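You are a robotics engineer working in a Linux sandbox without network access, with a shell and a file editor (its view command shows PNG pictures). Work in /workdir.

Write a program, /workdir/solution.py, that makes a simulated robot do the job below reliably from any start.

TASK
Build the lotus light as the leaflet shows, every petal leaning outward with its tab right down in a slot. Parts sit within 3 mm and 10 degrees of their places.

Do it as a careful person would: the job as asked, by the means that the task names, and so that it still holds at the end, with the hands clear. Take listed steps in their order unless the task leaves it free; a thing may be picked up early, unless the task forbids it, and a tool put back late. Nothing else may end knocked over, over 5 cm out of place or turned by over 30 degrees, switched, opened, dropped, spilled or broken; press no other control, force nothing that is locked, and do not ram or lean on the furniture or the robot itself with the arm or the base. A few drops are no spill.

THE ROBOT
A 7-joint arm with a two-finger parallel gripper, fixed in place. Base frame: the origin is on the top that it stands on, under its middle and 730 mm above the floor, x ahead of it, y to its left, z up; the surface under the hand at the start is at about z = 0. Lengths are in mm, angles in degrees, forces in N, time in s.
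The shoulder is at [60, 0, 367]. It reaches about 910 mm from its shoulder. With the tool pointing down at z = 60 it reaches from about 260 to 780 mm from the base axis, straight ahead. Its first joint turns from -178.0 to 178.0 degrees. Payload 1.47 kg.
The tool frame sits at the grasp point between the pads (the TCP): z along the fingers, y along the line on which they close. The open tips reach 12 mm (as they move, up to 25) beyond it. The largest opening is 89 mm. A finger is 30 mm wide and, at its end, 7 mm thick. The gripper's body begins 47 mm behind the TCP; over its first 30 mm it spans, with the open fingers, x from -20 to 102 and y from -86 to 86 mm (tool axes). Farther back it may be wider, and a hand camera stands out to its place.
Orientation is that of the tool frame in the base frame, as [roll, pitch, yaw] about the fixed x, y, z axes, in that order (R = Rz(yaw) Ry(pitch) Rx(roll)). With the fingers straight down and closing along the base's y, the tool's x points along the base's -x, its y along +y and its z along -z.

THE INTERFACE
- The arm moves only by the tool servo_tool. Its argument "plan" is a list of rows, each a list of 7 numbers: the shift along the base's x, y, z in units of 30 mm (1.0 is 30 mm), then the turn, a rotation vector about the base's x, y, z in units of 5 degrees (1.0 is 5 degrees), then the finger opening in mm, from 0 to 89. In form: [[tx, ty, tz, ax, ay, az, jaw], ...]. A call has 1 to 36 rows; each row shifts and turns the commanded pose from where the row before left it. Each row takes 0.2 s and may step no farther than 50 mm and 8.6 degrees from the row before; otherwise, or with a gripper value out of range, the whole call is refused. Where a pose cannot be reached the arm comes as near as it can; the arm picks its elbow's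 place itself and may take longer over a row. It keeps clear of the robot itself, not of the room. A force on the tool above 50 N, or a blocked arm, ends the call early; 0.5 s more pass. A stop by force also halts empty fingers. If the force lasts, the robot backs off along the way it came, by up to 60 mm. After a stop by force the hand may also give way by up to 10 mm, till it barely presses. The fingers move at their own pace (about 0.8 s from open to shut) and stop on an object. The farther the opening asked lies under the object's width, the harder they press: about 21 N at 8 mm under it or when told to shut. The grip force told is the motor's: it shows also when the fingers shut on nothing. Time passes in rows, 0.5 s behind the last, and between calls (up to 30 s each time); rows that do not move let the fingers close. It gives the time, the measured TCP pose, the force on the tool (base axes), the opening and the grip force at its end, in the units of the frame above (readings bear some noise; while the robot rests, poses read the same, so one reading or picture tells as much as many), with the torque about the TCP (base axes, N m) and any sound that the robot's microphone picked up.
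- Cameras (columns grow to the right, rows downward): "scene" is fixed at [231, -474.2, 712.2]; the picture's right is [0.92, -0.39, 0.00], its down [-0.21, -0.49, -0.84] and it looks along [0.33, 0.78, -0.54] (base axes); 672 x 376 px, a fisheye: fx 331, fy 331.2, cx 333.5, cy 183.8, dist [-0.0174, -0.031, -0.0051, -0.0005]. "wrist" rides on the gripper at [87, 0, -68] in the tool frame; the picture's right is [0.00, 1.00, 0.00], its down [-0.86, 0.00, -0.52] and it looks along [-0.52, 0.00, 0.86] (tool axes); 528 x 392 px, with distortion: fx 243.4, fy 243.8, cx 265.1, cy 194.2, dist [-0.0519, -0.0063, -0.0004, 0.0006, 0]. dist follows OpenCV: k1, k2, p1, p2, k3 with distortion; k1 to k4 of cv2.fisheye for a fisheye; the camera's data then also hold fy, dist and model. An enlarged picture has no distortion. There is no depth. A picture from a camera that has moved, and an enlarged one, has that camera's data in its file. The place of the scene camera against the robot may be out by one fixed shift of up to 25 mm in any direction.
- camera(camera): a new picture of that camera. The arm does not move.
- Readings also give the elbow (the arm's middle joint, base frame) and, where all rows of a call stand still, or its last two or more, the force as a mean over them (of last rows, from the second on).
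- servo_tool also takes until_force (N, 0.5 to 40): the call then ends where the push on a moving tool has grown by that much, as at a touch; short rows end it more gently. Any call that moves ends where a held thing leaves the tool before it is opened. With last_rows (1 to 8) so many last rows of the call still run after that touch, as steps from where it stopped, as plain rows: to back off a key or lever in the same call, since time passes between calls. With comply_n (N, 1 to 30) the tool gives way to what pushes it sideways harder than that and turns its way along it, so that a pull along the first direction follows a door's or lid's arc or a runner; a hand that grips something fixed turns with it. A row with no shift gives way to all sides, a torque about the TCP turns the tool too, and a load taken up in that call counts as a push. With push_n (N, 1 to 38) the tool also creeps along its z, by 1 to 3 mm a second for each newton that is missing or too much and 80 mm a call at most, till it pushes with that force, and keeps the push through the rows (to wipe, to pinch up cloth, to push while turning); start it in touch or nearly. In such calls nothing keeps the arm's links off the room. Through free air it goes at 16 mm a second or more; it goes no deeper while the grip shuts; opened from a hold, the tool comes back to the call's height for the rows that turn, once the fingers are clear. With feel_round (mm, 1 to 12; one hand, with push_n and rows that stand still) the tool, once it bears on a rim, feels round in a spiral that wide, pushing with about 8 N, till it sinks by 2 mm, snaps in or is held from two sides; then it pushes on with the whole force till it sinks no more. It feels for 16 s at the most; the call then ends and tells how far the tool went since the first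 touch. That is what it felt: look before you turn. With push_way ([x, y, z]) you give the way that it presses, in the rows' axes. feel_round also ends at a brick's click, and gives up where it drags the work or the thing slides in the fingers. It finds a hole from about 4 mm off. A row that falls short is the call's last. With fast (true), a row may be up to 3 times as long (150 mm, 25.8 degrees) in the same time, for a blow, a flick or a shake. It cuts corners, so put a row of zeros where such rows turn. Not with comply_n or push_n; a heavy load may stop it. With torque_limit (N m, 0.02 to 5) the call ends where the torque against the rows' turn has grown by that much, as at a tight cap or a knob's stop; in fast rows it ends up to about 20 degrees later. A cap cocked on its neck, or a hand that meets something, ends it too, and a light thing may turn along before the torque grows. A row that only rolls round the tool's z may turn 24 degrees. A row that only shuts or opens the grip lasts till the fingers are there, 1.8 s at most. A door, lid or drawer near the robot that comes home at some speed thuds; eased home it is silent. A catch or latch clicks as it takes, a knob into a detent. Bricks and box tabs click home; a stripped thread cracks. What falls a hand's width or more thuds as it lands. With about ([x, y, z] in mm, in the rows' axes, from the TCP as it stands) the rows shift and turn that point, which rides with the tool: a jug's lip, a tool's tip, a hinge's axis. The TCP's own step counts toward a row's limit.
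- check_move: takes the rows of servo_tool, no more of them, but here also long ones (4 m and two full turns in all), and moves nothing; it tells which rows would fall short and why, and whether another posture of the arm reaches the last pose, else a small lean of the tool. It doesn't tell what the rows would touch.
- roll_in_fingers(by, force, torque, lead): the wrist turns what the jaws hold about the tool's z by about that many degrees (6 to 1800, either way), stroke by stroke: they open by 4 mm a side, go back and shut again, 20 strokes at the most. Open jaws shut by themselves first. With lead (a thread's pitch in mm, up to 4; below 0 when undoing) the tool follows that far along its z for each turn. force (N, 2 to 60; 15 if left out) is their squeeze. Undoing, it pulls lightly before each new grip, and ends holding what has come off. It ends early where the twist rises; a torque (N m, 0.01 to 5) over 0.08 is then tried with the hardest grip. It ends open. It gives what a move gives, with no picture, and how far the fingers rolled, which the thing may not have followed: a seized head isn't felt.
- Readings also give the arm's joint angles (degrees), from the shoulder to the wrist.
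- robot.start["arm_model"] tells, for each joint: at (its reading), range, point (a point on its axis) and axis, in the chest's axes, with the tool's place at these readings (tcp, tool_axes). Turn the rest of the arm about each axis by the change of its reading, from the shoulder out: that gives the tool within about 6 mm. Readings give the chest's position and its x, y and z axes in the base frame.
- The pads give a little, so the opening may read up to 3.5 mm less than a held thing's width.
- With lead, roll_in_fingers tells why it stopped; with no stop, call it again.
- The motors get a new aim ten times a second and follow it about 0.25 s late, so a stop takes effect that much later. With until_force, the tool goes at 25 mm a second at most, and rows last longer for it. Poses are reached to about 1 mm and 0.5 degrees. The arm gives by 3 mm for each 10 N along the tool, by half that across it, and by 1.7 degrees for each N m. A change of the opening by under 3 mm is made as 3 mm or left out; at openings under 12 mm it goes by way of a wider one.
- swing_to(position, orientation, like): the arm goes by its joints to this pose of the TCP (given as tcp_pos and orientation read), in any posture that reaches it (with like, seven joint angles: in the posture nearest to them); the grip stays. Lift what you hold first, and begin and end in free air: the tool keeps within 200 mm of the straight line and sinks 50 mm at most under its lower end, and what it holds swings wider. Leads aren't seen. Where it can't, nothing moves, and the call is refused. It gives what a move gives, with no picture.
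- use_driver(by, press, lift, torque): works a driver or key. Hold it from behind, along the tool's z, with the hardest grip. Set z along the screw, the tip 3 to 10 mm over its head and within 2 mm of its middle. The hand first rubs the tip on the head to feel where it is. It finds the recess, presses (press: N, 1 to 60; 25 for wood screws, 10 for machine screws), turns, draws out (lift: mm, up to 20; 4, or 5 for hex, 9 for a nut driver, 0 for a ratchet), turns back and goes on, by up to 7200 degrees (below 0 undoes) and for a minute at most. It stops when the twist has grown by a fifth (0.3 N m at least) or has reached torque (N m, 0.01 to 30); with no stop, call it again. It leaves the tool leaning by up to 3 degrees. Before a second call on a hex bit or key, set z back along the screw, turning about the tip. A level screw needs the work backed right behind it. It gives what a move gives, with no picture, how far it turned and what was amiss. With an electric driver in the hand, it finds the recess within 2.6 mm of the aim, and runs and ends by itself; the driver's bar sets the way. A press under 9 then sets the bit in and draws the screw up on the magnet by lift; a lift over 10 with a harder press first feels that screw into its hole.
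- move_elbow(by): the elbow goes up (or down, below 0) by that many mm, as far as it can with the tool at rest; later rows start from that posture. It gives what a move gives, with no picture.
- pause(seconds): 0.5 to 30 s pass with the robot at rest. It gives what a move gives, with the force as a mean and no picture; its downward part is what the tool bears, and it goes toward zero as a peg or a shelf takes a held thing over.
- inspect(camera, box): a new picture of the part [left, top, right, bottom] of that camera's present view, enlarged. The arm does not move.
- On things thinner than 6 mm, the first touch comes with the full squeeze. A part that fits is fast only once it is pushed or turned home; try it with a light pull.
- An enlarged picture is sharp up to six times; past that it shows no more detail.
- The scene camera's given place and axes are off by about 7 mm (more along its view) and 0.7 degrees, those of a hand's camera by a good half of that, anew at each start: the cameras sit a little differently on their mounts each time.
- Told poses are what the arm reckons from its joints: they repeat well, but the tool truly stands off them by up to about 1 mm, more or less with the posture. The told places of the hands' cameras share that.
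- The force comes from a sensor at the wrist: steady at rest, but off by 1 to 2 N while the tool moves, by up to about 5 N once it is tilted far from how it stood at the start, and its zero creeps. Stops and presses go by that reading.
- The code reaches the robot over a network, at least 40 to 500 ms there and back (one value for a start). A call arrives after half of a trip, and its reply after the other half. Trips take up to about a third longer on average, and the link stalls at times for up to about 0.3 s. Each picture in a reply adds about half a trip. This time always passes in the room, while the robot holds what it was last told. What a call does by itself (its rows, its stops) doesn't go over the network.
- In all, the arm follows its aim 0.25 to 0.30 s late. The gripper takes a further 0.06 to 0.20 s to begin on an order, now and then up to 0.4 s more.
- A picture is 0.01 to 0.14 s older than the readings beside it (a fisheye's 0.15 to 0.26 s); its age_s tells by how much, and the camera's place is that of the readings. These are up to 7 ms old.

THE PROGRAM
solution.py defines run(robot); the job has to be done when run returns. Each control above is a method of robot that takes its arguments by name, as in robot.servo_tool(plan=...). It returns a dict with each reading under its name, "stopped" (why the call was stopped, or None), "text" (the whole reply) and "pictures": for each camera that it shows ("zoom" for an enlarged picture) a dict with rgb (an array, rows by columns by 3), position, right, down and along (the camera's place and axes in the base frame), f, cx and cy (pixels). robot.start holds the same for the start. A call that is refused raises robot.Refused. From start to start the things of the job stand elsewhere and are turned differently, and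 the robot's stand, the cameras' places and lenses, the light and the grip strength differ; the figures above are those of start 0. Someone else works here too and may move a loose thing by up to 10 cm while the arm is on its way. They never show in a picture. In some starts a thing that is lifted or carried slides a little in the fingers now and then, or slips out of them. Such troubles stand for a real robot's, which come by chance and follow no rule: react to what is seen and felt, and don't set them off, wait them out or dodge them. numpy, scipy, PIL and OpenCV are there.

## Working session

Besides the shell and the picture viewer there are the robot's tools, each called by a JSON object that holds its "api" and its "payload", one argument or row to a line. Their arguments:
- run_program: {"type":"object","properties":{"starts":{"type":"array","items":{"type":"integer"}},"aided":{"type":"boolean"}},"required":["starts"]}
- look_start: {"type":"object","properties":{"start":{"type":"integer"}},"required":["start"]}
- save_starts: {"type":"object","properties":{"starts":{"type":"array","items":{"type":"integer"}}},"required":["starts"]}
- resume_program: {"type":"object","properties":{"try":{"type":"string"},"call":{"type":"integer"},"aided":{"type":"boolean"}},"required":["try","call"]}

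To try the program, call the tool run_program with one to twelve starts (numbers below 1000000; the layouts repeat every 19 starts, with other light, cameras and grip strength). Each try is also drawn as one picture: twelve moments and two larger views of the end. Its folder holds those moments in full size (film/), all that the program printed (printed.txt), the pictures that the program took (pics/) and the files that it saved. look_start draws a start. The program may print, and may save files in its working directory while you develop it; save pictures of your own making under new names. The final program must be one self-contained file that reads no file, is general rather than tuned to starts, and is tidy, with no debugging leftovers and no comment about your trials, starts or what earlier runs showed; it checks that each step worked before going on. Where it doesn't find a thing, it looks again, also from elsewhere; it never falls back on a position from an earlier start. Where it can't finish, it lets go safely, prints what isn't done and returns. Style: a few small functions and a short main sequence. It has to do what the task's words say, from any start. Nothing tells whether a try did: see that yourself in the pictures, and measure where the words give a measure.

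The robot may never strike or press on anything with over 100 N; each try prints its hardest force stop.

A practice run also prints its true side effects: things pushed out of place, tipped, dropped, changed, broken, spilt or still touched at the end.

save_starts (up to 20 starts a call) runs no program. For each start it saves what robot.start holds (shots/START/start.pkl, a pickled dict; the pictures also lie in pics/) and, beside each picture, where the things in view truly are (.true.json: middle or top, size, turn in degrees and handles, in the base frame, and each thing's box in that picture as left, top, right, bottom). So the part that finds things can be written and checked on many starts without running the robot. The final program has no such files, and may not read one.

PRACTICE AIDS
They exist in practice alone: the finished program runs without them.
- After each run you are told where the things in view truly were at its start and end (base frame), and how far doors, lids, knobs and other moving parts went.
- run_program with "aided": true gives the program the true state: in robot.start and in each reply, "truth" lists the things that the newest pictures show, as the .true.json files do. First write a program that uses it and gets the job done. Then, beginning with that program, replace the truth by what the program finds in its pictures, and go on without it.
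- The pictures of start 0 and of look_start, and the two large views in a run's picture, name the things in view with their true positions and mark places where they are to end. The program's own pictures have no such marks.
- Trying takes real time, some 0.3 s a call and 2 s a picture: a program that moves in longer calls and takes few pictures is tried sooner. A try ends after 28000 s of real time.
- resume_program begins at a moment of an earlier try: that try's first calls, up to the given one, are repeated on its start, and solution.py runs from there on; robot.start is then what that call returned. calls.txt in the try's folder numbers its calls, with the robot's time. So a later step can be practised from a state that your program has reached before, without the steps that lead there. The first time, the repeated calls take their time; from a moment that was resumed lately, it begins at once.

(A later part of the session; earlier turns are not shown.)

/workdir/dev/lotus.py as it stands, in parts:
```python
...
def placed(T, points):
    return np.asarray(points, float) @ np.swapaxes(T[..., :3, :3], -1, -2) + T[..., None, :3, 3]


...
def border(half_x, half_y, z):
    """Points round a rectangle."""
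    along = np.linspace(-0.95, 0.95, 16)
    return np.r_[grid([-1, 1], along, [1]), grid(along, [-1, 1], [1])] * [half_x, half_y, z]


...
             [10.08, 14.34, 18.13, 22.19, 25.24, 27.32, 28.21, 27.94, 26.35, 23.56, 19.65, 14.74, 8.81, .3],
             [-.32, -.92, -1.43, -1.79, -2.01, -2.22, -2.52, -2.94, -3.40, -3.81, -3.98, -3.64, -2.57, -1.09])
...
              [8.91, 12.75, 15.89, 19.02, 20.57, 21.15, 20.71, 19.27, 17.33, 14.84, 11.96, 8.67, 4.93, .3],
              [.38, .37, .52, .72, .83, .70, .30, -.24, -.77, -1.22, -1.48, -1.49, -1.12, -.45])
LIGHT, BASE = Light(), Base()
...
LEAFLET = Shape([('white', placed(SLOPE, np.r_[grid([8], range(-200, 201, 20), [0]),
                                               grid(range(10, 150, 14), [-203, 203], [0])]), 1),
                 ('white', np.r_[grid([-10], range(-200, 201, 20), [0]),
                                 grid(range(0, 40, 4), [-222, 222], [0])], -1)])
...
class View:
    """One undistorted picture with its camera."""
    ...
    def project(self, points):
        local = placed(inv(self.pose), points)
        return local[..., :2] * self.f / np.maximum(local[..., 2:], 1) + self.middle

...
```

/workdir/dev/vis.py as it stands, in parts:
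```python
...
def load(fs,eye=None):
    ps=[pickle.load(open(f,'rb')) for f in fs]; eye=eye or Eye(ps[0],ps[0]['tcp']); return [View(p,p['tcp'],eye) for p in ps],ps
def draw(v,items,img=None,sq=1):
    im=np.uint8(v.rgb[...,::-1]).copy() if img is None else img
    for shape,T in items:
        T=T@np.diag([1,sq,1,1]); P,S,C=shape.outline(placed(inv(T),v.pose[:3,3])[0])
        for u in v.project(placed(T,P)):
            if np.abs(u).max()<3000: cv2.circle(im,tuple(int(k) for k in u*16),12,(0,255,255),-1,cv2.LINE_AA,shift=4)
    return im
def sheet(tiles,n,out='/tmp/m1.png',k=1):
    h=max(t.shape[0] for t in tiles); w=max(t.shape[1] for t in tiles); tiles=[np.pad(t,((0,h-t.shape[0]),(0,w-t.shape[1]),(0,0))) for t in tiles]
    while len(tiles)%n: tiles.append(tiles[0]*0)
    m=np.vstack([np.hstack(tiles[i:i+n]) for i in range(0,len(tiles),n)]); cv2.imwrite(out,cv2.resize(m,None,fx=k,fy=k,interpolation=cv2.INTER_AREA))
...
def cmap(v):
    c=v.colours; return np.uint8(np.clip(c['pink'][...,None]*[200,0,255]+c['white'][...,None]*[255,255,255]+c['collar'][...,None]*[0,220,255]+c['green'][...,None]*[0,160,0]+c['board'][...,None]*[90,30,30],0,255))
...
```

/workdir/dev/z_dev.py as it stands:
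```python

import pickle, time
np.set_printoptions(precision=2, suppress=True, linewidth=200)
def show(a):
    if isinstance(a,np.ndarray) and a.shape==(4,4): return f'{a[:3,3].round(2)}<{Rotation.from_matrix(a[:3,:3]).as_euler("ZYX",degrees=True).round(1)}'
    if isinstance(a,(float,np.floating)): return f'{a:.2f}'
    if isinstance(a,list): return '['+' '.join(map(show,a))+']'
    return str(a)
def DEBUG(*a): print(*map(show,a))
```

{"api": "run_program", "payload": {
  "starts": [4]
}}

```text
start 4: the program ran to its end; ended at 81 s after 39 calls; force stops 0; side effects: none; picture: runs/013_start4/film.png
truly, at the start (base frame, mm): electric tea light middle [378.0, 204.0, 25.0], turned -89.0 degrees; pink lotus petal middle [-52.0, 368.0, 40.0], turned -45.0 degrees; pink lotus petal middle [12.0, 432.0, 40.0], turned -45.0 degrees; pink lotus petal middle [109.0, 508.0, 10.0], turned 20.0 degrees; pink lotus petal middle [54.0, 317.0, 16.0], turned 71.0 degrees; pink lotus petal middle [121.0, 386.0, 40.0], turned -45.0 degrees; white lotus petal middle [371.0, -132.0, 9.0], turned 178.0 degrees; white lotus petal middle [498.0, -54.0, 45.0], turned -45.0 degrees; white lotus petal middle [561.0, 10.0, 45.0], turned -45.0 degrees; white lotus petal middle [342.0, -51.0, 10.0], turned -137.0 degrees; white lotus petal middle [459.0, 49.0, 45.0], turned -45.0 degrees; lotus base middle [240.0, 169.0, 16.0], turned -45.0 degrees
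truly, at the end (base frame, mm): electric tea light middle [378.0, 204.0, 25.0], turned -89.0 degrees; pink lotus petal middle [-52.0, 368.0, 40.0], turned -45.0 degrees; pink lotus petal middle [12.0, 432.0, 40.0], turned -45.0 degrees; pink lotus petal middle [109.0, 508.0, 10.0], turned 20.0 degrees; pink lotus petal middle [54.0, 317.0, 16.0], turned 71.0 degrees; pink lotus petal middle [121.0, 386.0, 40.0], turned -45.0 degrees; white lotus petal middle [371.0, -132.0, 9.0], turned 178.0 degrees; white lotus petal middle [498.0, -54.0, 45.0], turned -45.0 degrees; white lotus petal middle [561.0, 10.0, 45.0], turned -45.0 degrees; white lotus petal middle [342.0, -51.0, 10.0], turned -137.0 degrees; white lotus petal middle [459.0, 49.0, 45.0], turned -45.0 degrees; lotus base middle [240.0, 169.0, 16.0], turned -45.0 degrees; lotus project board middle [264.0, 194.0, 11.0], turned -45.0 degrees; lotus leaflet middle [508.0, 331.0, 133.0], turned -45.0 degrees
 -115.1] [0.27 0.20 0.15] 0.15
photo 13 60.90 [ 49.6 506.8 328.5]<[ 80.8  14.9 180. ]
photo 14 63.30 [-37.  478.  328.9]<[ 135.9   15.1 -180. ]
photo 15 66.30 [ 17.1 406.7 343.6]<[-169.3   -0.2 -179.9]
detect pink petal [-63.67 347.06   9.  ] [-68.34 384.39  22.37]<[-43.6   2.4   0.8] [0.73 0.58 0.74] 0.95
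detect pink petal [ -7.67 424.06  39.  ] [ -5.41 448.47  22.52]<[-43.8   2.1   0.1] [0.74 0.74 0.63] 0.97
detect pink petal [ 48.33 312.06  24.  ] [ 34.29 297.78  18.92]<[71.1 38.5 37.7] [0.83 0.83 0.83] 0.75
detect pink petal [ 90.33 522.06  39.  ] [ 79.98 500.03  16.2 ]<[21.1 51.8  0.8] [0.78 0.78 0.78] 0.99
detect pink petal [104.33 382.06  39.  ] [105.58 403.16  21.2 ]<[-43.9   0.4   0.7] [0.76 0.76 0.67] 0.98
photo 16 70.70 [473.   94.3 328.7]<[ 80.7  15.1 180. ]
photo 17 73.40 [385.   66.7 328.9]<[ 135.8   15.  -180. ]
photo 18 80.20 [358.9 -20.4 328.4]<[-169.5   15.   179.9]
detect white petal [323.84 -64.75   9.  ] [361.28 -34.63  10.6 ]<[-134.    72.8    2.8] [0.64 0.63 0.74] 0.91
detect white petal [ 351.84 -127.75    9.  ] [ 398.14 -132.92   11.15]<[175.8  73.9  -2.7] [0.80 0.80 0.61] 0.98
detect white petal [449.84  40.25  54.  ] [453.77  55.69  22.08]<[-44.9   0.6   0.5] [0.69 0.69 0.69] 0.94
detect white petal [491.84 -57.75  54.  ] [493.13 -46.38  22.07]<[-44.1   1.3   0.3] [0.75 0.74 0.75] 0.97
detect white petal [554.84   5.25  54.  ] [555.91  18.4   22.31]<[-43.8   2.2   0.4] [0.72 0.72 0.72] 0.96
detect white petal [575.84 131.25  39.  ] [550.91 150.48   9.35]<[13.5 31.7 30.5] [0.31 0.28 0.27] 0.37
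detect white petal [ 680.84 -190.75   39.  ] [ 696.12 -237.68   31.1 ]<[167.6 -62.5 112.5] [0.19 0.23 0.18] 0.17
detect white petal [ 673.84 -176.75   54.  ] [ 684.83 -239.87   38.3 ]<[ 38.1  39.  -64.6] [0.22 0.21 0.20] 0.15
detect white petal [589.84 124.25  24.  ] [566.32 148.51  -4.7 ]<[12.  10.5 20.9] [0.32 0.30 0.31] 0.35
tea light [ 89.77 -79.29   5.52]<[-45.   -1.3  -1.1]
pink petal [-93.63 365.59  22.37]<[-89.4   2.4   0.8]
pink petal [ -3.81 365.25  22.52]<[-89.6   2.1   0.1]
pink petal [-84.02 231.64  18.92]<[25.3 38.5 37.7]
pink petal [ 92.71 340.08  16.2 ]<[-24.7  51.8   0.8]
pink petal [ 41.2  254.14  21.2 ]<[-89.7   0.4   0.7]
white petal [ -93.83 -234.53   10.6 ]<[-179.7   72.8    2.8]
white petal [-138.5  -329.54   11.15]<[130.1  73.9  -2.7]
white petal [  35.4  -237.73   22.08]<[-90.6   0.6   0.5]
white petal [ -10.22 -337.16   22.07]<[-89.8   1.3   0.3]
white petal [  79.98 -336.9    22.31]<[-89.6   2.2   0.4]
6.169220718
```

```bash
cd /workdir; head -24 runs/013_start4/printed.txt | cut -c1-330; cat >> dev/vis.py <<'EOF'
NAMES={p.name:p for p in (PINK,WHITE,LIGHT)}
class E: pass
def loadv(f,eye=None):
    d=pickle.load(open(f,'rb')); v=View.__new__(View); v.rgb=d['rgb'].astype(np.float32); v.hand=d['hand']; v.width=d['width']; v.told=d['told']; v.f=d['f']; v.middle=d['middle']; v.size=np.array(v.rgb.shape[1::-1])
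    if eye is None: eye=E(); eye.mount=d['mount']; eye.grey=d['grey']
    v.eye=eye; v.d=d; return v
def run_views(run):
    fs=sorted(glob.glob(f'/workdir/runs/{run}*/v*.pkl')); e=loadv(fs[-1]).eye; return [loadv(f,e) for f in fs]
def dots(v,P,im,c=(0,255,255)):
    for u in v.project(P):
        if np.abs(u).max()<3000: cv2.circle(im,tuple(int(k) for k in u*16),16,c,-1,cv2.LINE_AA,shift=4)
    return im
def bgr(v): return np.uint8(v.rgb[...,::-1]).copy()
def label(im,t): cv2.putText(im,str(t),(4,18),0,.6,(0,255,255),2); return im
EOF
cat > dev/t3.py <<'EOF'
from vis import *
run=sys.argv[1]; vs=run_views(run); st=pickle.load(open(glob.glob(f'runs/{run}*/state.pkl')[0],'rb')); tiles=[]
for i,v in enumerate(vs):
    im=draw(v,[(NAMES[n],T) for n,T in st['loose']]+[(BASE,st['base'])]) if i>2 else bgr(v)
    dots(v,placed(st['board'],border(160,400,6)),im,(0,0,255)); dots(v,placed(st['leaflet'],LEAFLET.probes[0][1]),im,(255,0,0)); im[v.clear==0]//=2; tiles.append(label(im,i+1))
    if i<3: tiles.append(cmap(v))
sheet(tiles,5,k=.65)
EOF
python dev/t3.py 013
```

```text
photo 1 5.20 [ 273.6 -305.   447.8]<[ -54.9   -9.8 -179.8]
photo 2 10.00 [431.7   0.1 447.7]<[   0.   -10.2 -180. ]
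photo 3 12.80 [272.7 303.6 447.7]<[ 54.9  -9.7 179.9]
photo 4 16.20 [251.5 176.4 201.2]<[  73.1   11.9 -179.9]
photo 5 18.90 [234.8 170.3 200.7]<[148.4  12.  179.9]
photo 6 26.10 [248.5 148.6 200.1]<[ -81.5   12.1 -179.9]
photo 7 30.10 [261.9 160.5 201.1]<[  -6.8   12.  -179.9]
photo 8 35.60 [308.9 177.  189.4]<[-166.9  -13.9  179.9]
photo 9 43.60 [285.1 213.2 189.3]<[-126.4  -14.1  180. ]
base [239.77 169.72  25.83]<[-26.4   0.    0. ] board [258.82 196.27   0.  ]<[45.7  0.   0. ] leaflet [174.79 -74.18   0.  ]<[-0.5  0.   0. ] mount [ -2.83 -39.24 -98.76]<[-0.5  0.1 -0.2] grey [0.04 0.04] rms 0.43 [-0.51  0.09  0.87 -0.24  0.1  -0.45 -0.24] 1.21
SWING True [ 46.08   1.     2.79 114.95  -8.11  77.   -29.15] [ 25.8   1.2  23.2 114.8  -8.6  77.2 -28.7] None
photo 10 49.40 [360.1 294.9 323.5]<[ 80.6  15.1 180. ]
photo 11 52.10 [273.7 267.  323. ]<[135.9  15.1 180. ]
photo 12 55.00 [246.4 179.9 323.3]<[-168.9   15.1 -179.8]
detect tea light [365.66 205.35  24.  ] [378.26 205.21   5.52]<[ 0.8 -1.3 -1.1] [0.56 0.24 0.17] 0.86
detect tea light [456.66  58.35  54.  ] [470.24  42.82  49.44]<[  34.3   64.5 -104.9] [0.28 0.15 0.26] 0.28
detect tea light [463.66  44.35  39.  ] [470.32  42.73  49.35]<[-120.2   68.9  103.3] [0.27 0.15 0.27] 0.28
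detect tea light [463.66 282.35  54.  ] [453.63 267.15  53.65]<[89.5 75.1 37.2] [0.29 0.25 0.23] 0.12
detect tea light [554.66  23.35  54.  ] [562.89  16.69  18.7 ]<[15.2 -2.2  5.4] [0.19 0.19 0.18] 0.27
detect tea light [568.66   9.35  39.  ] [563.1   16.42  18.4 ]<[-27.    1.9   5.3] [0.19 0.19 0.19] 0.27
detect tea light [337.66 -32.65  24.  ] [345.82 -24.5   15.51]<[-47.9  60.1  48.4] [0.15 0.21 0.14] -0.00
detect tea light [477.66  37.35  24.  ] [470.47  42.82  49.16]<[-76.3  83.7 145.2] [0.27 0.15 0.23] 0.28
detect tea light [358.66 373.35  54.  ] [376.15 387.8   71.83]<[ 146.1   69.3 -131. ] [0.31 0.22 0.23] 0.04
detect tea light [491.66 -32.65  54.  ] [509.83 -58.13  50.53]<[  27.5   65.8 -115.1] [0.27 0.20 0.15] 0.15
```

View /tmp/m1.png

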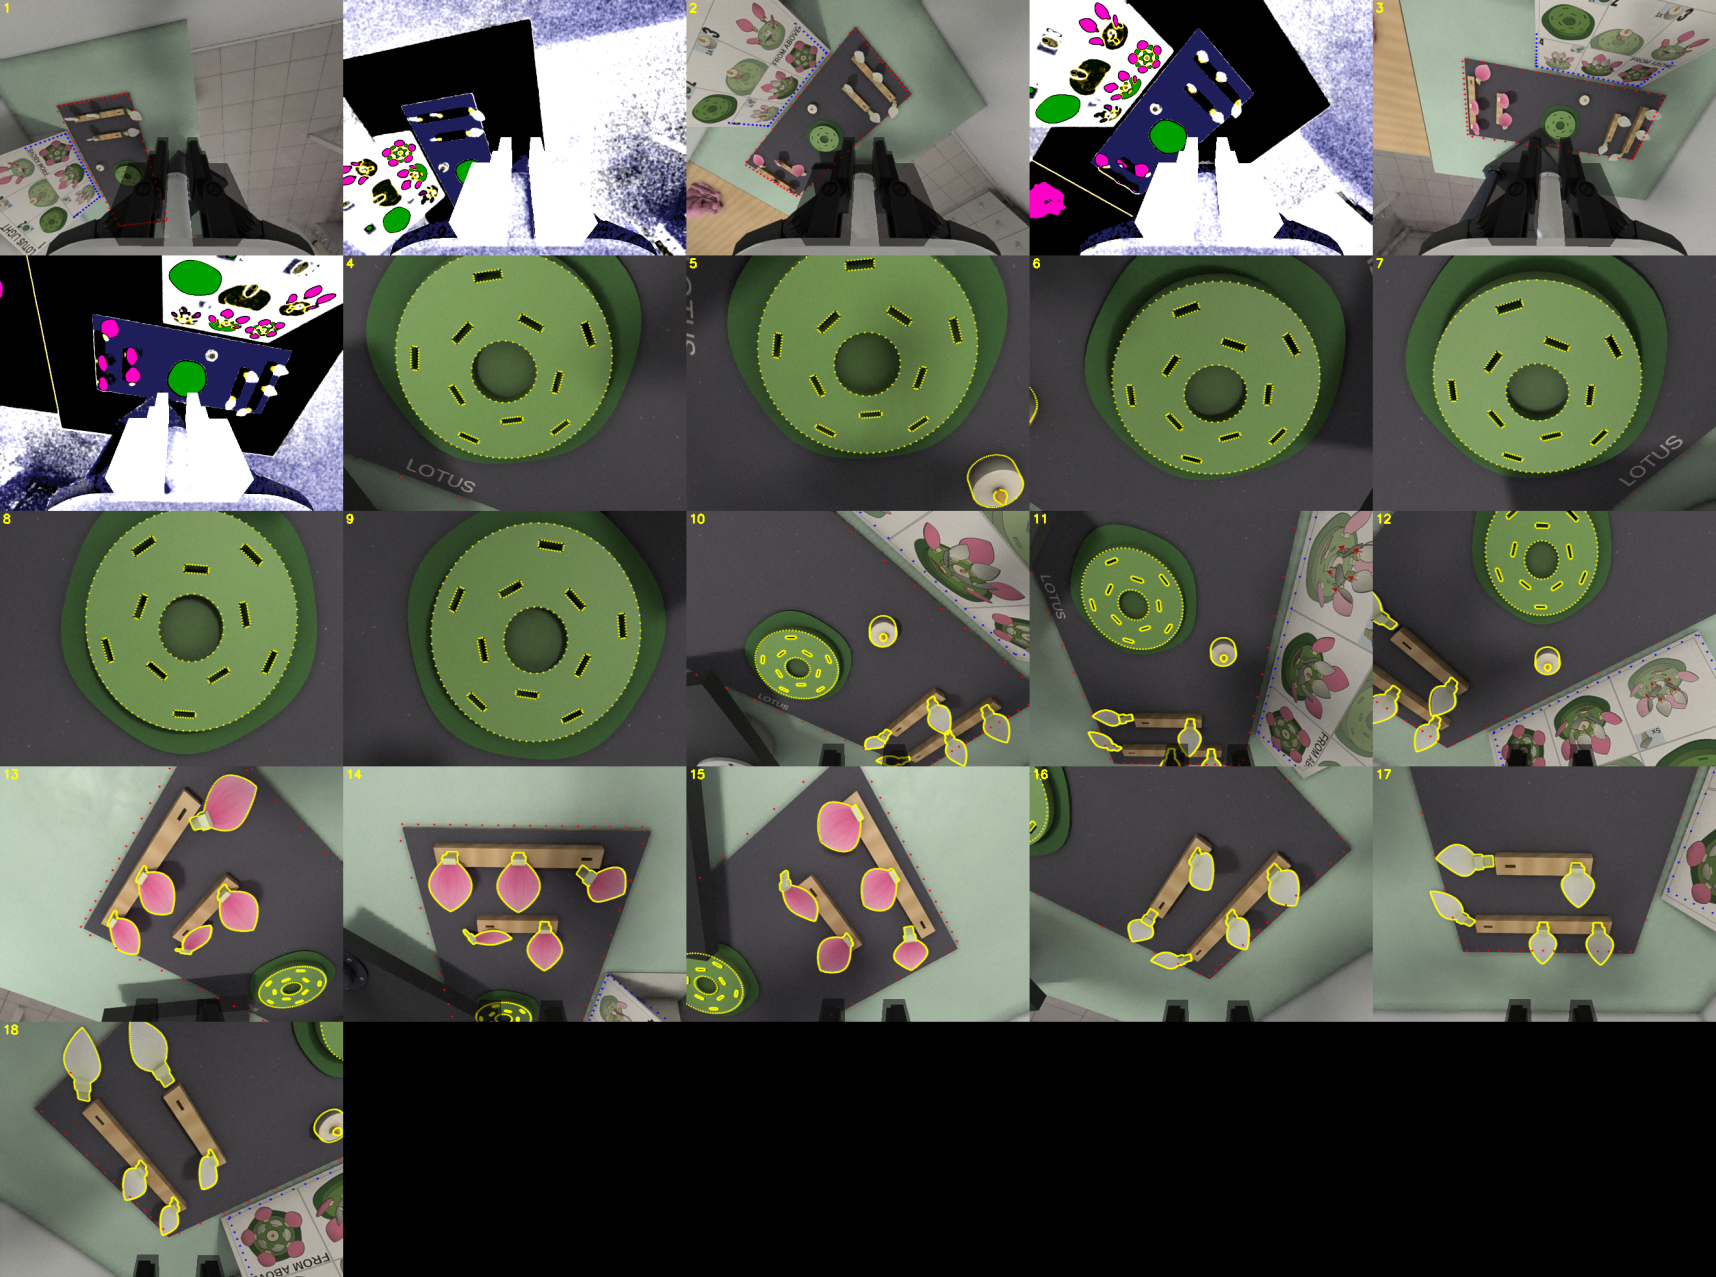

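```bash
cd /workdir; ls . src dev runs | head -120; wc -l src/*.py; cat dev/build.sh; cat src/a_geom.py src/b_model.py
```

```text
.:
dev
pics
runs
shots
solution.py
src
start0
tools_truth.py

dev:
ba.py
build.sh
cam.py
chroma.py
exp1.py
g_p.npy
g_w.npy
h9.npy
lib0.py
lib1.py
lotus.py
lying.txt
mont.py
mont2.py
shape.py
t1.py
t2.py
t3.py
vis.py
z_dev.py
z_log.py
z_run1.py

runs:
002_start1
003_start9
004_start1
005_start1
005_start2
005_start3
005_start4
006_start10
006_start11
006_start12
006_start13
006_start16
006_start17
006_start18
006_start5
006_start7
006_start8
007_start9
008_start9
009_start9
010_start9
011_start9
012_start9
013_start4

src:
a_geom.py
b_model.py
c_vision.py
d_arm.py
e_job.py
   65 src/a_geom.py
  164 src/b_model.py
  165 src/c_vision.py
  193 src/d_arm.py
  191 src/e_job.py
  778 total
#!/bin/sh
cd /workdir; cat src/*.py dev/z_dev.py > dev/lotus.py
[ -n "$1" ] && cat src/*.py dev/z_dev.py dev/z_log.py dev/$1 > solution.py
exit 0
"""Builds the lotus light: the tea light, then five pink and five white petals.

Poses are 4x4 matrices in the base frame (mm, degrees). Everything is found with the wrist
camera by matching models of the kit's parts to its pictures.
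"""
from functools import cached_property
from itertools import product

import cv2
import numpy as np
from scipy.optimize import least_squares
from scipy.spatial.transform import Rotation

RANDOM = np.random.default_rng(0)
inv, norm = np.linalg.inv, np.linalg.norm


# ---------------------------------------------------------------- geometry

def pose(position=(0, 0, 0), rotation=np.eye(3)):
    position, rotation = np.asarray(position, float), np.asarray(rotation, float)
    T = np.tile(np.eye(4), np.broadcast_shapes(position.shape[:-1], rotation.shape[:-2]) + (1, 1))
    T[..., :3, :3], T[..., :3, 3] = rotation, position
    return T


def shift(x=0, y=0, z=0):
    return pose((x, y, z))


def turn(axis, angle):
    return pose(rotation=Rotation.from_euler(axis, angle, degrees=True).as_matrix())


def twist(steps):
    """Poses from rows of three shifts and a rotation vector."""
    steps = np.asarray(steps, float)
    rotation = Rotation.from_rotvec(steps[..., 3:6].reshape(-1, 3), degrees=True).as_matrix()
    return pose(steps[..., :3], rotation.reshape(steps.shape[:-1] + (3, 3)))


def rotation_vector(R):
    return Rotation.from_matrix(R[..., :3, :3]).as_rotvec(degrees=True)


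def placed(T, points):
    return np.asarray(points, float) @ np.swapaxes(T[..., :3, :3], -1, -2) + T[..., None, :3, 3]


def grid(*axes):
    return np.stack(np.meshgrid(*axes, indexing='ij'), -1).reshape(-1, len(axes)).astype(float)


def ring(radius, z, count=24):
    angle = np.arange(count) * 2 * np.pi / count
    return np.c_[radius * np.cos(angle), radius * np.sin(angle), np.full(count, float(z))]


def unit(v):
    return v / (norm(v, axis=-1, keepdims=True) + 1e-9)


def ramp(x, low, high):
    return np.clip((x - low) / (high - low), 0, 1)


# ---------------------------------------------------------------- models of the parts

class Shape:
    """A part: coloured probe points for a coarse search, and its outline for a fine fit.

    A probe is (colour, points, weight); a negative weight means that the colour is not there.
    A body is (colour, rings), a closed surface through a stack of rings of points.
    """

    def __init__(self, probes, bodies=(), centre=(0, 0, 0)):
        self.probes, self.centre = probes, np.array(centre, float)
        self.colours = [colour for colour, _ in bodies]
        self.bodies = [np.concatenate([0 * r[:1] + r[0].mean(0), r, 0 * r[:1] + r[-1].mean(0)])
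                       for _, r in bodies]

    @cached_property
    def triangles(self):
        corners, owner = [], []
        for index, a in enumerate(self.bodies):
            b = np.roll(a, -1, 1)
            for trio in ((a[:-1], b[:-1], b[1:]), (a[:-1], b[1:], a[1:])):
                corners.append(np.stack(trio, 2).reshape(-1, 3, 3))
                owner.append(np.full(len(corners[-1]), index))
        return np.concatenate(corners), np.concatenate(owner)

    @cached_property
    def cloud(self):
        corners = self.triangles[0]
        return np.unique(np.r_[corners[:, 0], corners.mean(1)].round(1), axis=0)

    @cached_property
    def radius(self):
        return norm(self.cloud - self.centre, axis=1).max()

    def first_hit(self, eye, targets):
        """For rays from the eye: how far (1 at the target) they first meet a body, and which."""
        corners, owner = self.triangles
        u, v, s = corners[:, 1] - corners[:, 0], corners[:, 2] - corners[:, 0], eye - corners[:, 0]
        rays, q = targets - eye, np.cross(s, u)
        det = rays @ np.cross(v, u).T + 1e-12
        a, b, t = rays @ np.cross(v, s).T / det, rays @ q.T / det, (v * q).sum(1) / det
        t = np.where((a >= 0) & (b >= 0) & (a + b <= 1) & (t > 0), t, np.inf)
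        return t.min(1), owner[t.argmin(1)]

    def outline(self, eye):
        """Visible silhouette: points, their outward directions, and the colour inside."""
        found = []
        for index, a in enumerate(self.bodies):
            b = np.roll(a, -1, 1)
            normal = unit(np.cross(b[1:] - a[:-1], a[1:] - b[:-1]))
            front = (normal * (eye - (a[:-1] + a[1:] + b[:-1] + b[1:]) / 4)).sum(-1) > 0
            lengthwise = (a[:-1], a[1:], normal + np.roll(normal, 1, 1), front != np.roll(front, 1, 1))
            crosswise = (a[1:-1], b[1:-1], normal[1:] + normal[:-1], front[1:] != front[:-1])
            for start, end, out, edge in (lengthwise, crosswise):
                start, step, out = start[edge], (end - start)[edge], out[edge]
                side = unit(np.cross(step, start - eye))
                side *= np.sign((side * out).sum(1))[:, None]
                count = np.round(norm(step, axis=1) / 1.6).astype(int)
                i = np.repeat(np.arange(len(count)), count)
                along = (np.arange(len(i)) - (np.cumsum(count) - count)[i] + 0.5) / count[i]
                found.append((start[i] + along[:, None] * step[i], side[i], np.full(len(i), index)))
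        points, sides, body = (np.concatenate(column) for column in zip(*found))
        depth, behind = self.first_hit(eye, points + 0.15 * sides)
        colours = np.array(self.colours)
        seen = np.isinf(depth) | ((depth > 1.005) & (colours[behind] != colours[body]))
        return points[seen], sides[seen], colours[body[seen]]


def block(x, y, bottom, top, bevel):
    """Rings of a box with bevelled edges."""
    def section(a, b, z):
        quarter = np.array([[a, b - bevel, z], [a - bevel, b, z]])
        half = np.r_[quarter, quarter[::-1] * [-1, 1, 1]]
        return np.r_[half, half * [-1, -1, 1]]
    a, b = x / 2, y / 2
    return np.array([section(a - bevel, b - bevel, bottom), section(a, b, bottom + bevel),
                     section(a, b, top - bevel), section(a - bevel, b - bevel, top)])


class Petal(Shape):
    """Origin under the collar, x the way it leans, z up. It is held by its edges at `centre`."""
    STATIONS = np.array([0, .06, .12, .2, .28, .36, .44, .52, .6, .68, .76, .84, .92, 1])
    TAB = 14.0

    def __init__(self, colour, rest, root, lean, length, cup, half_widths, rim):
        half, rim = np.array(half_widths), np.array(rim)
        blade = shift(root[0], 0, root[1]) @ turn('y', lean)
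        across = np.linspace(-1, 1, 7)
        depth = cup * (half[:, None] / 20) ** 2 * (1 - across ** 2) - rim[:, None]
        sheet = np.stack(np.broadcast_arrays(depth, half[:, None] * across, length * self.STATIONS[:, None]), -1)
        rings = np.concatenate([sheet + [0.65, 0, 0], sheet[:, ::-1] - [0.65, 0, 0]], 1)
        edge = np.concatenate([sheet[2:, 0], sheet[2:, -1]])
        beyond = edge + 3.5 * unit(edge - sheet[6, [0, -1]].mean(0))
        inside = (sheet[2:-1] * [1, 0.85, 1])[:, [0, 1, 3, 5, 6]].reshape(-1, 3)
        probes = [(colour, placed(blade, inside), 1), (colour, placed(blade, beyond), -0.7),
                  ('collar', grid([-2, 2], [-6, 0, 6], [3, 8]), 0.3)]
        bodies = [(colour, placed(blade, rings)), ('collar', block(7.9, 17.9, 0, 11.2, 0.4)),
                  ('collar', block(3.9, 14.0, -self.TAB, 0.5, 0.3))]
        super().__init__(probes, bodies, placed(blade, sheet[half.argmax(), [0, -1]]).mean(0))
        self.colour, self.width, self.name = colour, 2 * half.max(), colour + ' petal'
        self.attitudes = [turn('z', yaw) @ turn('y', tilt) for yaw in range(0, 360, 30)
                          for tilt in (2, 40, 75, -115)]
        self.spins, self.rest, self.foot, self.squeeze = [np.eye(4)], rest, -self.TAB, 12


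class Light(Shape):
    """The tea light; origin under its middle."""

    def __init__(self):
        def lathe(*profile):
            return np.array([ring(radius, z) for radius, z in profile])
        probes = [('cream', ring(14, 20), 1), ('cream', ring(24, 20), -0.5),
                  ('flame', np.r_[ring(2, 26, 4), ring(2, 30, 4)], 0.5)]
        bodies = [('cup', lathe((19, 0), (19, 18.4))), ('cream', lathe((19, 18.5), (19, 19.2), (18.3, 20))),
                  ('flame', lathe((2, 22), (4.6, 25.5), (4.6, 28), (0.5, 37)))]
        super().__init__(probes, bodies, (0, 0, 16))
        self.colour, self.width, self.name = 'cream', 38, 'tea light'
        self.attitudes = [np.eye(4)] + [turn('z', yaw) @ turn('y', 90) for yaw in range(0, 360, 45)]
        self.spins, self.rest, self.foot, self.squeeze = [turn('z', a) for a in range(0, 360, 30)], 0, 0, 10


class Base(Shape):
    """The lotus base; origin in the middle of its top, x toward an inner slot."""
    INNER = [turn('z', 72 * k) @ shift(33) for k in range(5)]
    OUTER = [turn('z', 36 + 72 * k) @ shift(53) for k in range(5)]
    SLOT = np.array([2.15, 7.2, 0])

    def __init__(self):
        slots = np.array(self.INNER + self.OUTER)
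        probes = [('green', np.r_[ring(25, 0, 6), ring(45, 0, 12), ring(60, 0)], 1), ('green', ring(95, -20), -1),
                  ('dark', placed(slots, grid([0], [-4, 0, 4], [0])).reshape(-1, 3), 0.5)]
        super().__init__(probes, [('green', np.array([ring(64, -20), ring(64, -0.2)]))])
        rim = np.r_[grid([-1, 1], np.linspace(-0.8, 0.8, 8), [0]), grid([-0.5, 0, 0.5], [-1, 1], [0])]
        points = placed(slots, rim * self.SLOT).reshape(-1, 3)
        sides = placed(slots, rim * self.SLOT - np.trunc(rim)).reshape(-1, 3) - points
        points = np.r_[points, ring(64, 0, 90), ring(19.6, 0, 30)]
        self.edges = points, np.r_[sides, ring(1, 0, 90), -ring(1, 0, 30)], np.full(len(points), 'green')

    def outline(self, eye):
        return self.edges


def border(half_x, half_y, z):
    """Points round a rectangle."""
    along = np.linspace(-0.95, 0.95, 16)
    return np.r_[grid([-1, 1], along, [1]), grid(along, [-1, 1], [1])] * [half_x, half_y, z]


PINK = Petal('pink', 52, (1.3, 9.6), 47.5, 62.7, 2.6,
             [10.08, 14.34, 18.13, 22.19, 25.24, 27.32, 28.21, 27.94, 26.35, 23.56, 19.65, 14.74, 8.81, .3],
             [-.32, -.92, -1.43, -1.79, -2.01, -2.22, -2.52, -2.94, -3.40, -3.81, -3.98, -3.64, -2.57, -1.09])
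WHITE = Petal('white', 73, (1.6, 10.0), 21.0, 54.5, 4.74,
              [8.91, 12.75, 15.89, 19.02, 20.57, 21.15, 20.71, 19.27, 17.33, 14.84, 11.96, 8.67, 4.93, .3],
              [.38, .37, .52, .72, .83, .70, .30, -.24, -.77, -1.22, -1.48, -1.49, -1.12, -.45])
LIGHT, BASE = Light(), Base()
SEATS = {LIGHT: [shift(z=-8) @ spin for spin in LIGHT.spins], PINK: BASE.OUTER, WHITE: BASE.INNER}
BOARD = Shape([('board', border(160 - inset, 400 - inset, 6), np.sign(inset)) for inset in (-25, -6, 6, 25)])
SLOPE = turn('y', -54)
LEAFLET = Shape([('white', placed(SLOPE, np.r_[grid([8], range(-200, 201, 20), [0]),
                                               grid(range(10, 150, 14), [-203, 203], [0])]), 1),
                 ('white', np.r_[grid([-10], range(-200, 201, 20), [0]),
                                 grid(range(0, 40, 4), [-222, 222], [0])], -1)])
```

```bash
cd /workdir; cat src/c_vision.py
```

```text
# ---------------------------------------------------------------- pictures and model matching

class Eye:
    """What is learnt about the wrist camera: its mount and its colour cast."""

    def __init__(self, picture, tcp):
        self.mount = pose(camera_axes(picture).T @ (picture['position'] - np.array(tcp)))
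        self.f, self.middle = picture['f'], np.array([picture['cx'], picture['cy']])
        self.size, self.grey = np.array(picture['rgb'].shape[1::-1]), np.zeros(2)


def camera_axes(picture):
    return Rotation.from_matrix(np.c_[picture['right'], picture['down'], picture['along']]).as_matrix()


class View:
    """One undistorted picture with its camera."""

    def __init__(self, picture, hand, width, eye):
        self.rgb, self.hand, self.width, self.eye = picture['rgb'].astype(np.float32), hand, width, eye
        self.told = pose(hand[:3, 3], camera_axes(picture))
        self.f, self.middle = picture['f'], np.array([picture['cx'], picture['cy']])
        self.size = np.array(self.rgb.shape[1::-1])

    @property
    def pose(self):
        return self.told @ self.eye.mount

    def project(self, points):
        local = placed(inv(self.pose), points)
        return local[..., :2] * self.f / np.maximum(local[..., 2:], 1) + self.middle

    @cached_property
    def chroma(self):
        level = np.log(cv2.GaussianBlur(self.rgb, (0, 0), 1.0) + 3)
        return level[..., [0, 2]] - level[..., 1:2]

    @cached_property
    def contrast(self):
        mix = np.float32([[0.3, 0.5, 0.2], [1.5, -1.5, 0], [0, -1.5, 1.5]])
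        return cv2.GaussianBlur(self.rgb, (0, 0), 0.8) @ mix.T

    @cached_property
    def clear(self):
        """1 where the fingers are not in the picture."""
        mask = np.ones(self.rgb.shape[:2], np.float32)
        for low, high in finger_boxes(self.width):
            corners = self.project(placed(self.hand, grid(*zip(low - 1, high + 1))))
            cv2.fillConvexPoly(mask, cv2.convexHull(np.int32(corners.clip(-9999, 9999))), 0)
        return mask

    @cached_property
    def colours(self):
        """How well each pixel fits each material (0 to 1, a half if unknown), by hue against the board's."""
        red, blue = np.moveaxis(self.chroma - self.eye.grey.astype(np.float32), -1, 0)
        level = self.contrast[..., 0]
        lit = ramp(level, 35, 55)
        pale = lit * ramp(np.abs(red + 0.005 - 0.15 * blue), 0.065, 0.035)
        maps = dict(pink=lit * ramp(red, 0.12, 0.22) * ramp(blue, -0.2, -0.1),
                    white=pale * ramp(blue, -0.04, -0.08) * ramp(blue, -0.34, -0.27),
                    collar=lit * ramp(np.abs(red + 0.02), 0.11, 0.07) * ramp(np.abs(blue + 0.38), 0.19, 0.12),
                    cream=lit * ramp(np.abs(red - 0.02), 0.08, 0.05) * ramp(np.abs(blue + 0.2), 0.12, 0.07),
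                    flame=ramp(red, 0.08, 0.16) * ramp(blue, -0.5, -0.65),
                    green=ramp(red, -0.12, -0.2) * ramp(blue, -0.3, -0.42),
                    board=ramp(np.hypot(red, blue), 0.1, 0.06), cup=0 * lit,
                    dark=ramp(level / (cv2.GaussianBlur(level, (0, 0), 12) + 1), 0.9, 0.6))
        return {name: (0.5 + (fit - 0.5) * self.clear).astype(np.float32) for name, fit in maps.items()}


def sample(image, pixels, outside=0.0):
    flat = pixels.reshape(-1, pixels.shape[-2], 2).astype(np.float32)
    values = cv2.remap(image, flat, None, cv2.INTER_LINEAR, borderValue=(outside,) * 4)
    return values.reshape(pixels.shape[:-1] + image.shape[2:])


def match(shape, poses, views):
    """How well the probes fit at each pose: 1 at best, 0 where nothing is seen."""
    score = 0
    for view, (colour, points, weight) in product(views, shape.probes):
        seen = sample(view.colours[colour], view.project(placed(poses, points)), 0.5)
        score = score + weight * (2 * seen.mean(-1) - 1)
    return score / len(views) / sum(abs(weight) for _, _, weight in shape.probes)


def search(shape, seeds, views, spread, keep=1, rounds=9, tries=60):
    """Climbs from each seed pose by ever smaller random steps; gives the best poses."""
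    best, spread = np.array(seeds) @ pose(shape.centre), np.array(spread, float)
    for _ in range(rounds):
        steps = RANDOM.normal(size=(len(best), tries, 6)) * spread
        steps[:, 0] = 0
        poses = best[:, None] @ twist(steps)
        score = match(shape, poses @ pose(-shape.centre), views)
        order = np.argsort(-score.max(1))[:max(keep, int(0.75 * len(best)))]
        best, spread = poses[order, score.argmax(1)[order]], 0.75 * spread
    return best[:keep] @ pose(-shape.centre)


def find_edges(view, pixels, normals, colours, reach):
    """Offset along each normal of the clearest edge within reach, and how clear it is."""
    steps = np.arange(-reach - 1, reach + 1.01, 0.5)
    line = pixels[:, None] + normals[:, None] * steps[:, None]
    slope = norm(np.gradient(sample(view.contrast, line), 0.5, axis=1), axis=2)
    inside = np.zeros_like(slope)
    for colour in set(colours):
        chosen = colours == colour
        inside[chosen] = sample(view.colours[colour], line[chosen] - 3 * normals[chosen, None])
    peak = (slope >= np.roll(slope, 1, 1)) & (slope >= np.roll(slope, -1, 1)) & (np.abs(steps) <= reach)
    merit = peak * np.sqrt(slope) * (0.4 + inside) * np.exp(-0.7 * (steps / reach) ** 2)
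    at = (np.arange(len(line)), merit.argmax(1))
    near = np.maximum(slope - 0.6 * slope[at][:, None], 0) * (np.abs(steps - steps[at[1], None]) < 2)
    clear = ramp(slope[at], 1.5, 5) * peak[at] * (0.5 + 0.5 * inside[at])
    return (near * steps).sum(1) / (near.sum(1) + 1e-9), clear


def unhidden(points, eye, others):
    """Which points no other thing hides from the eye."""
    shown = np.ones(len(points), bool)
    for shape, T in others:
        local, source = placed(inv(T), points), placed(inv(T), eye)[0]
        near = norm(np.cross(unit(local - source), shape.centre - source), axis=1) < shape.radius
        if near.any():
            shown[near] &= shape.first_hit(source, local[near])[0] > 1
    return shown


def refine(shape, start, views, doubt, others=(), squeeze=1.0, reaches=(4, 3, 2, 1.2, 0.8, 0.6)):
    """Fits the outline to edges. doubt: how far each shift, turn and the squeeze may be off.

    Gives the pose and the share of the outline that lies on an edge.
    """
    def posed(x):
        scale = np.eye(4) + np.diag([0, 1, 0, 0]) * (squeeze - 1 + x[..., 6, None, None])
        return start @ pose(shape.centre) @ twist(x) @ scale @ pose(-shape.centre)

    x, doubt, quality = np.zeros(7), np.r_[doubt, 0][:7] + 1e-4, 0
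    for reach in reaches:
        slopes, errors, weights = [], [], []
        for view in views:
            T, eye = posed(x), view.pose[:3, 3]
            points, sides, colours = shape.outline(placed(inv(T), eye)[0])
            scale = view.f / norm(placed(T, shape.centre) - eye)
            pixels, span = view.project(placed(T, points)), max(2, np.ceil(reach * scale))
            shown = ((pixels > span + 2) & (pixels < view.size - span - 3)).all(1)
            shown[shown] = unhidden(placed(T, points + 0.3 * sides)[shown], eye, others)
            if not shown.any():
                continue
            points, pixels = points[shown], pixels[shown]
            normals = unit(view.project(placed(T, points + 0.01 * sides[shown])) - pixels)
            offset, clear = find_edges(view, pixels, normals, colours[shown], span)
            moved = view.project(placed(posed(x + 1e-3 * np.eye(7)), points)) - pixels
            noise = max(0.6, span / 4)
            slopes.append((moved * normals).sum(-1).T / 1e-3 / noise)
            errors.append(offset / noise)
            weights.append(clear)
        if not slopes:
            return start, 0
        J, error, weight = (np.concatenate(column) for column in (slopes, errors, weights))
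        step = np.zeros(7)
        for _ in range(6):
            w = 0.25 * weight / (1 + (error - J @ step) ** 2)
            step = np.linalg.solve((J.T * w) @ J + np.diag(doubt ** -2), (J.T * w) @ error - x / doubt ** 2)
        x, quality = x + step, np.mean(weight / (1 + (error - J @ step) ** 2 / 2))
    return start @ pose(shape.centre) @ twist(x) @ pose(-shape.centre), quality
```

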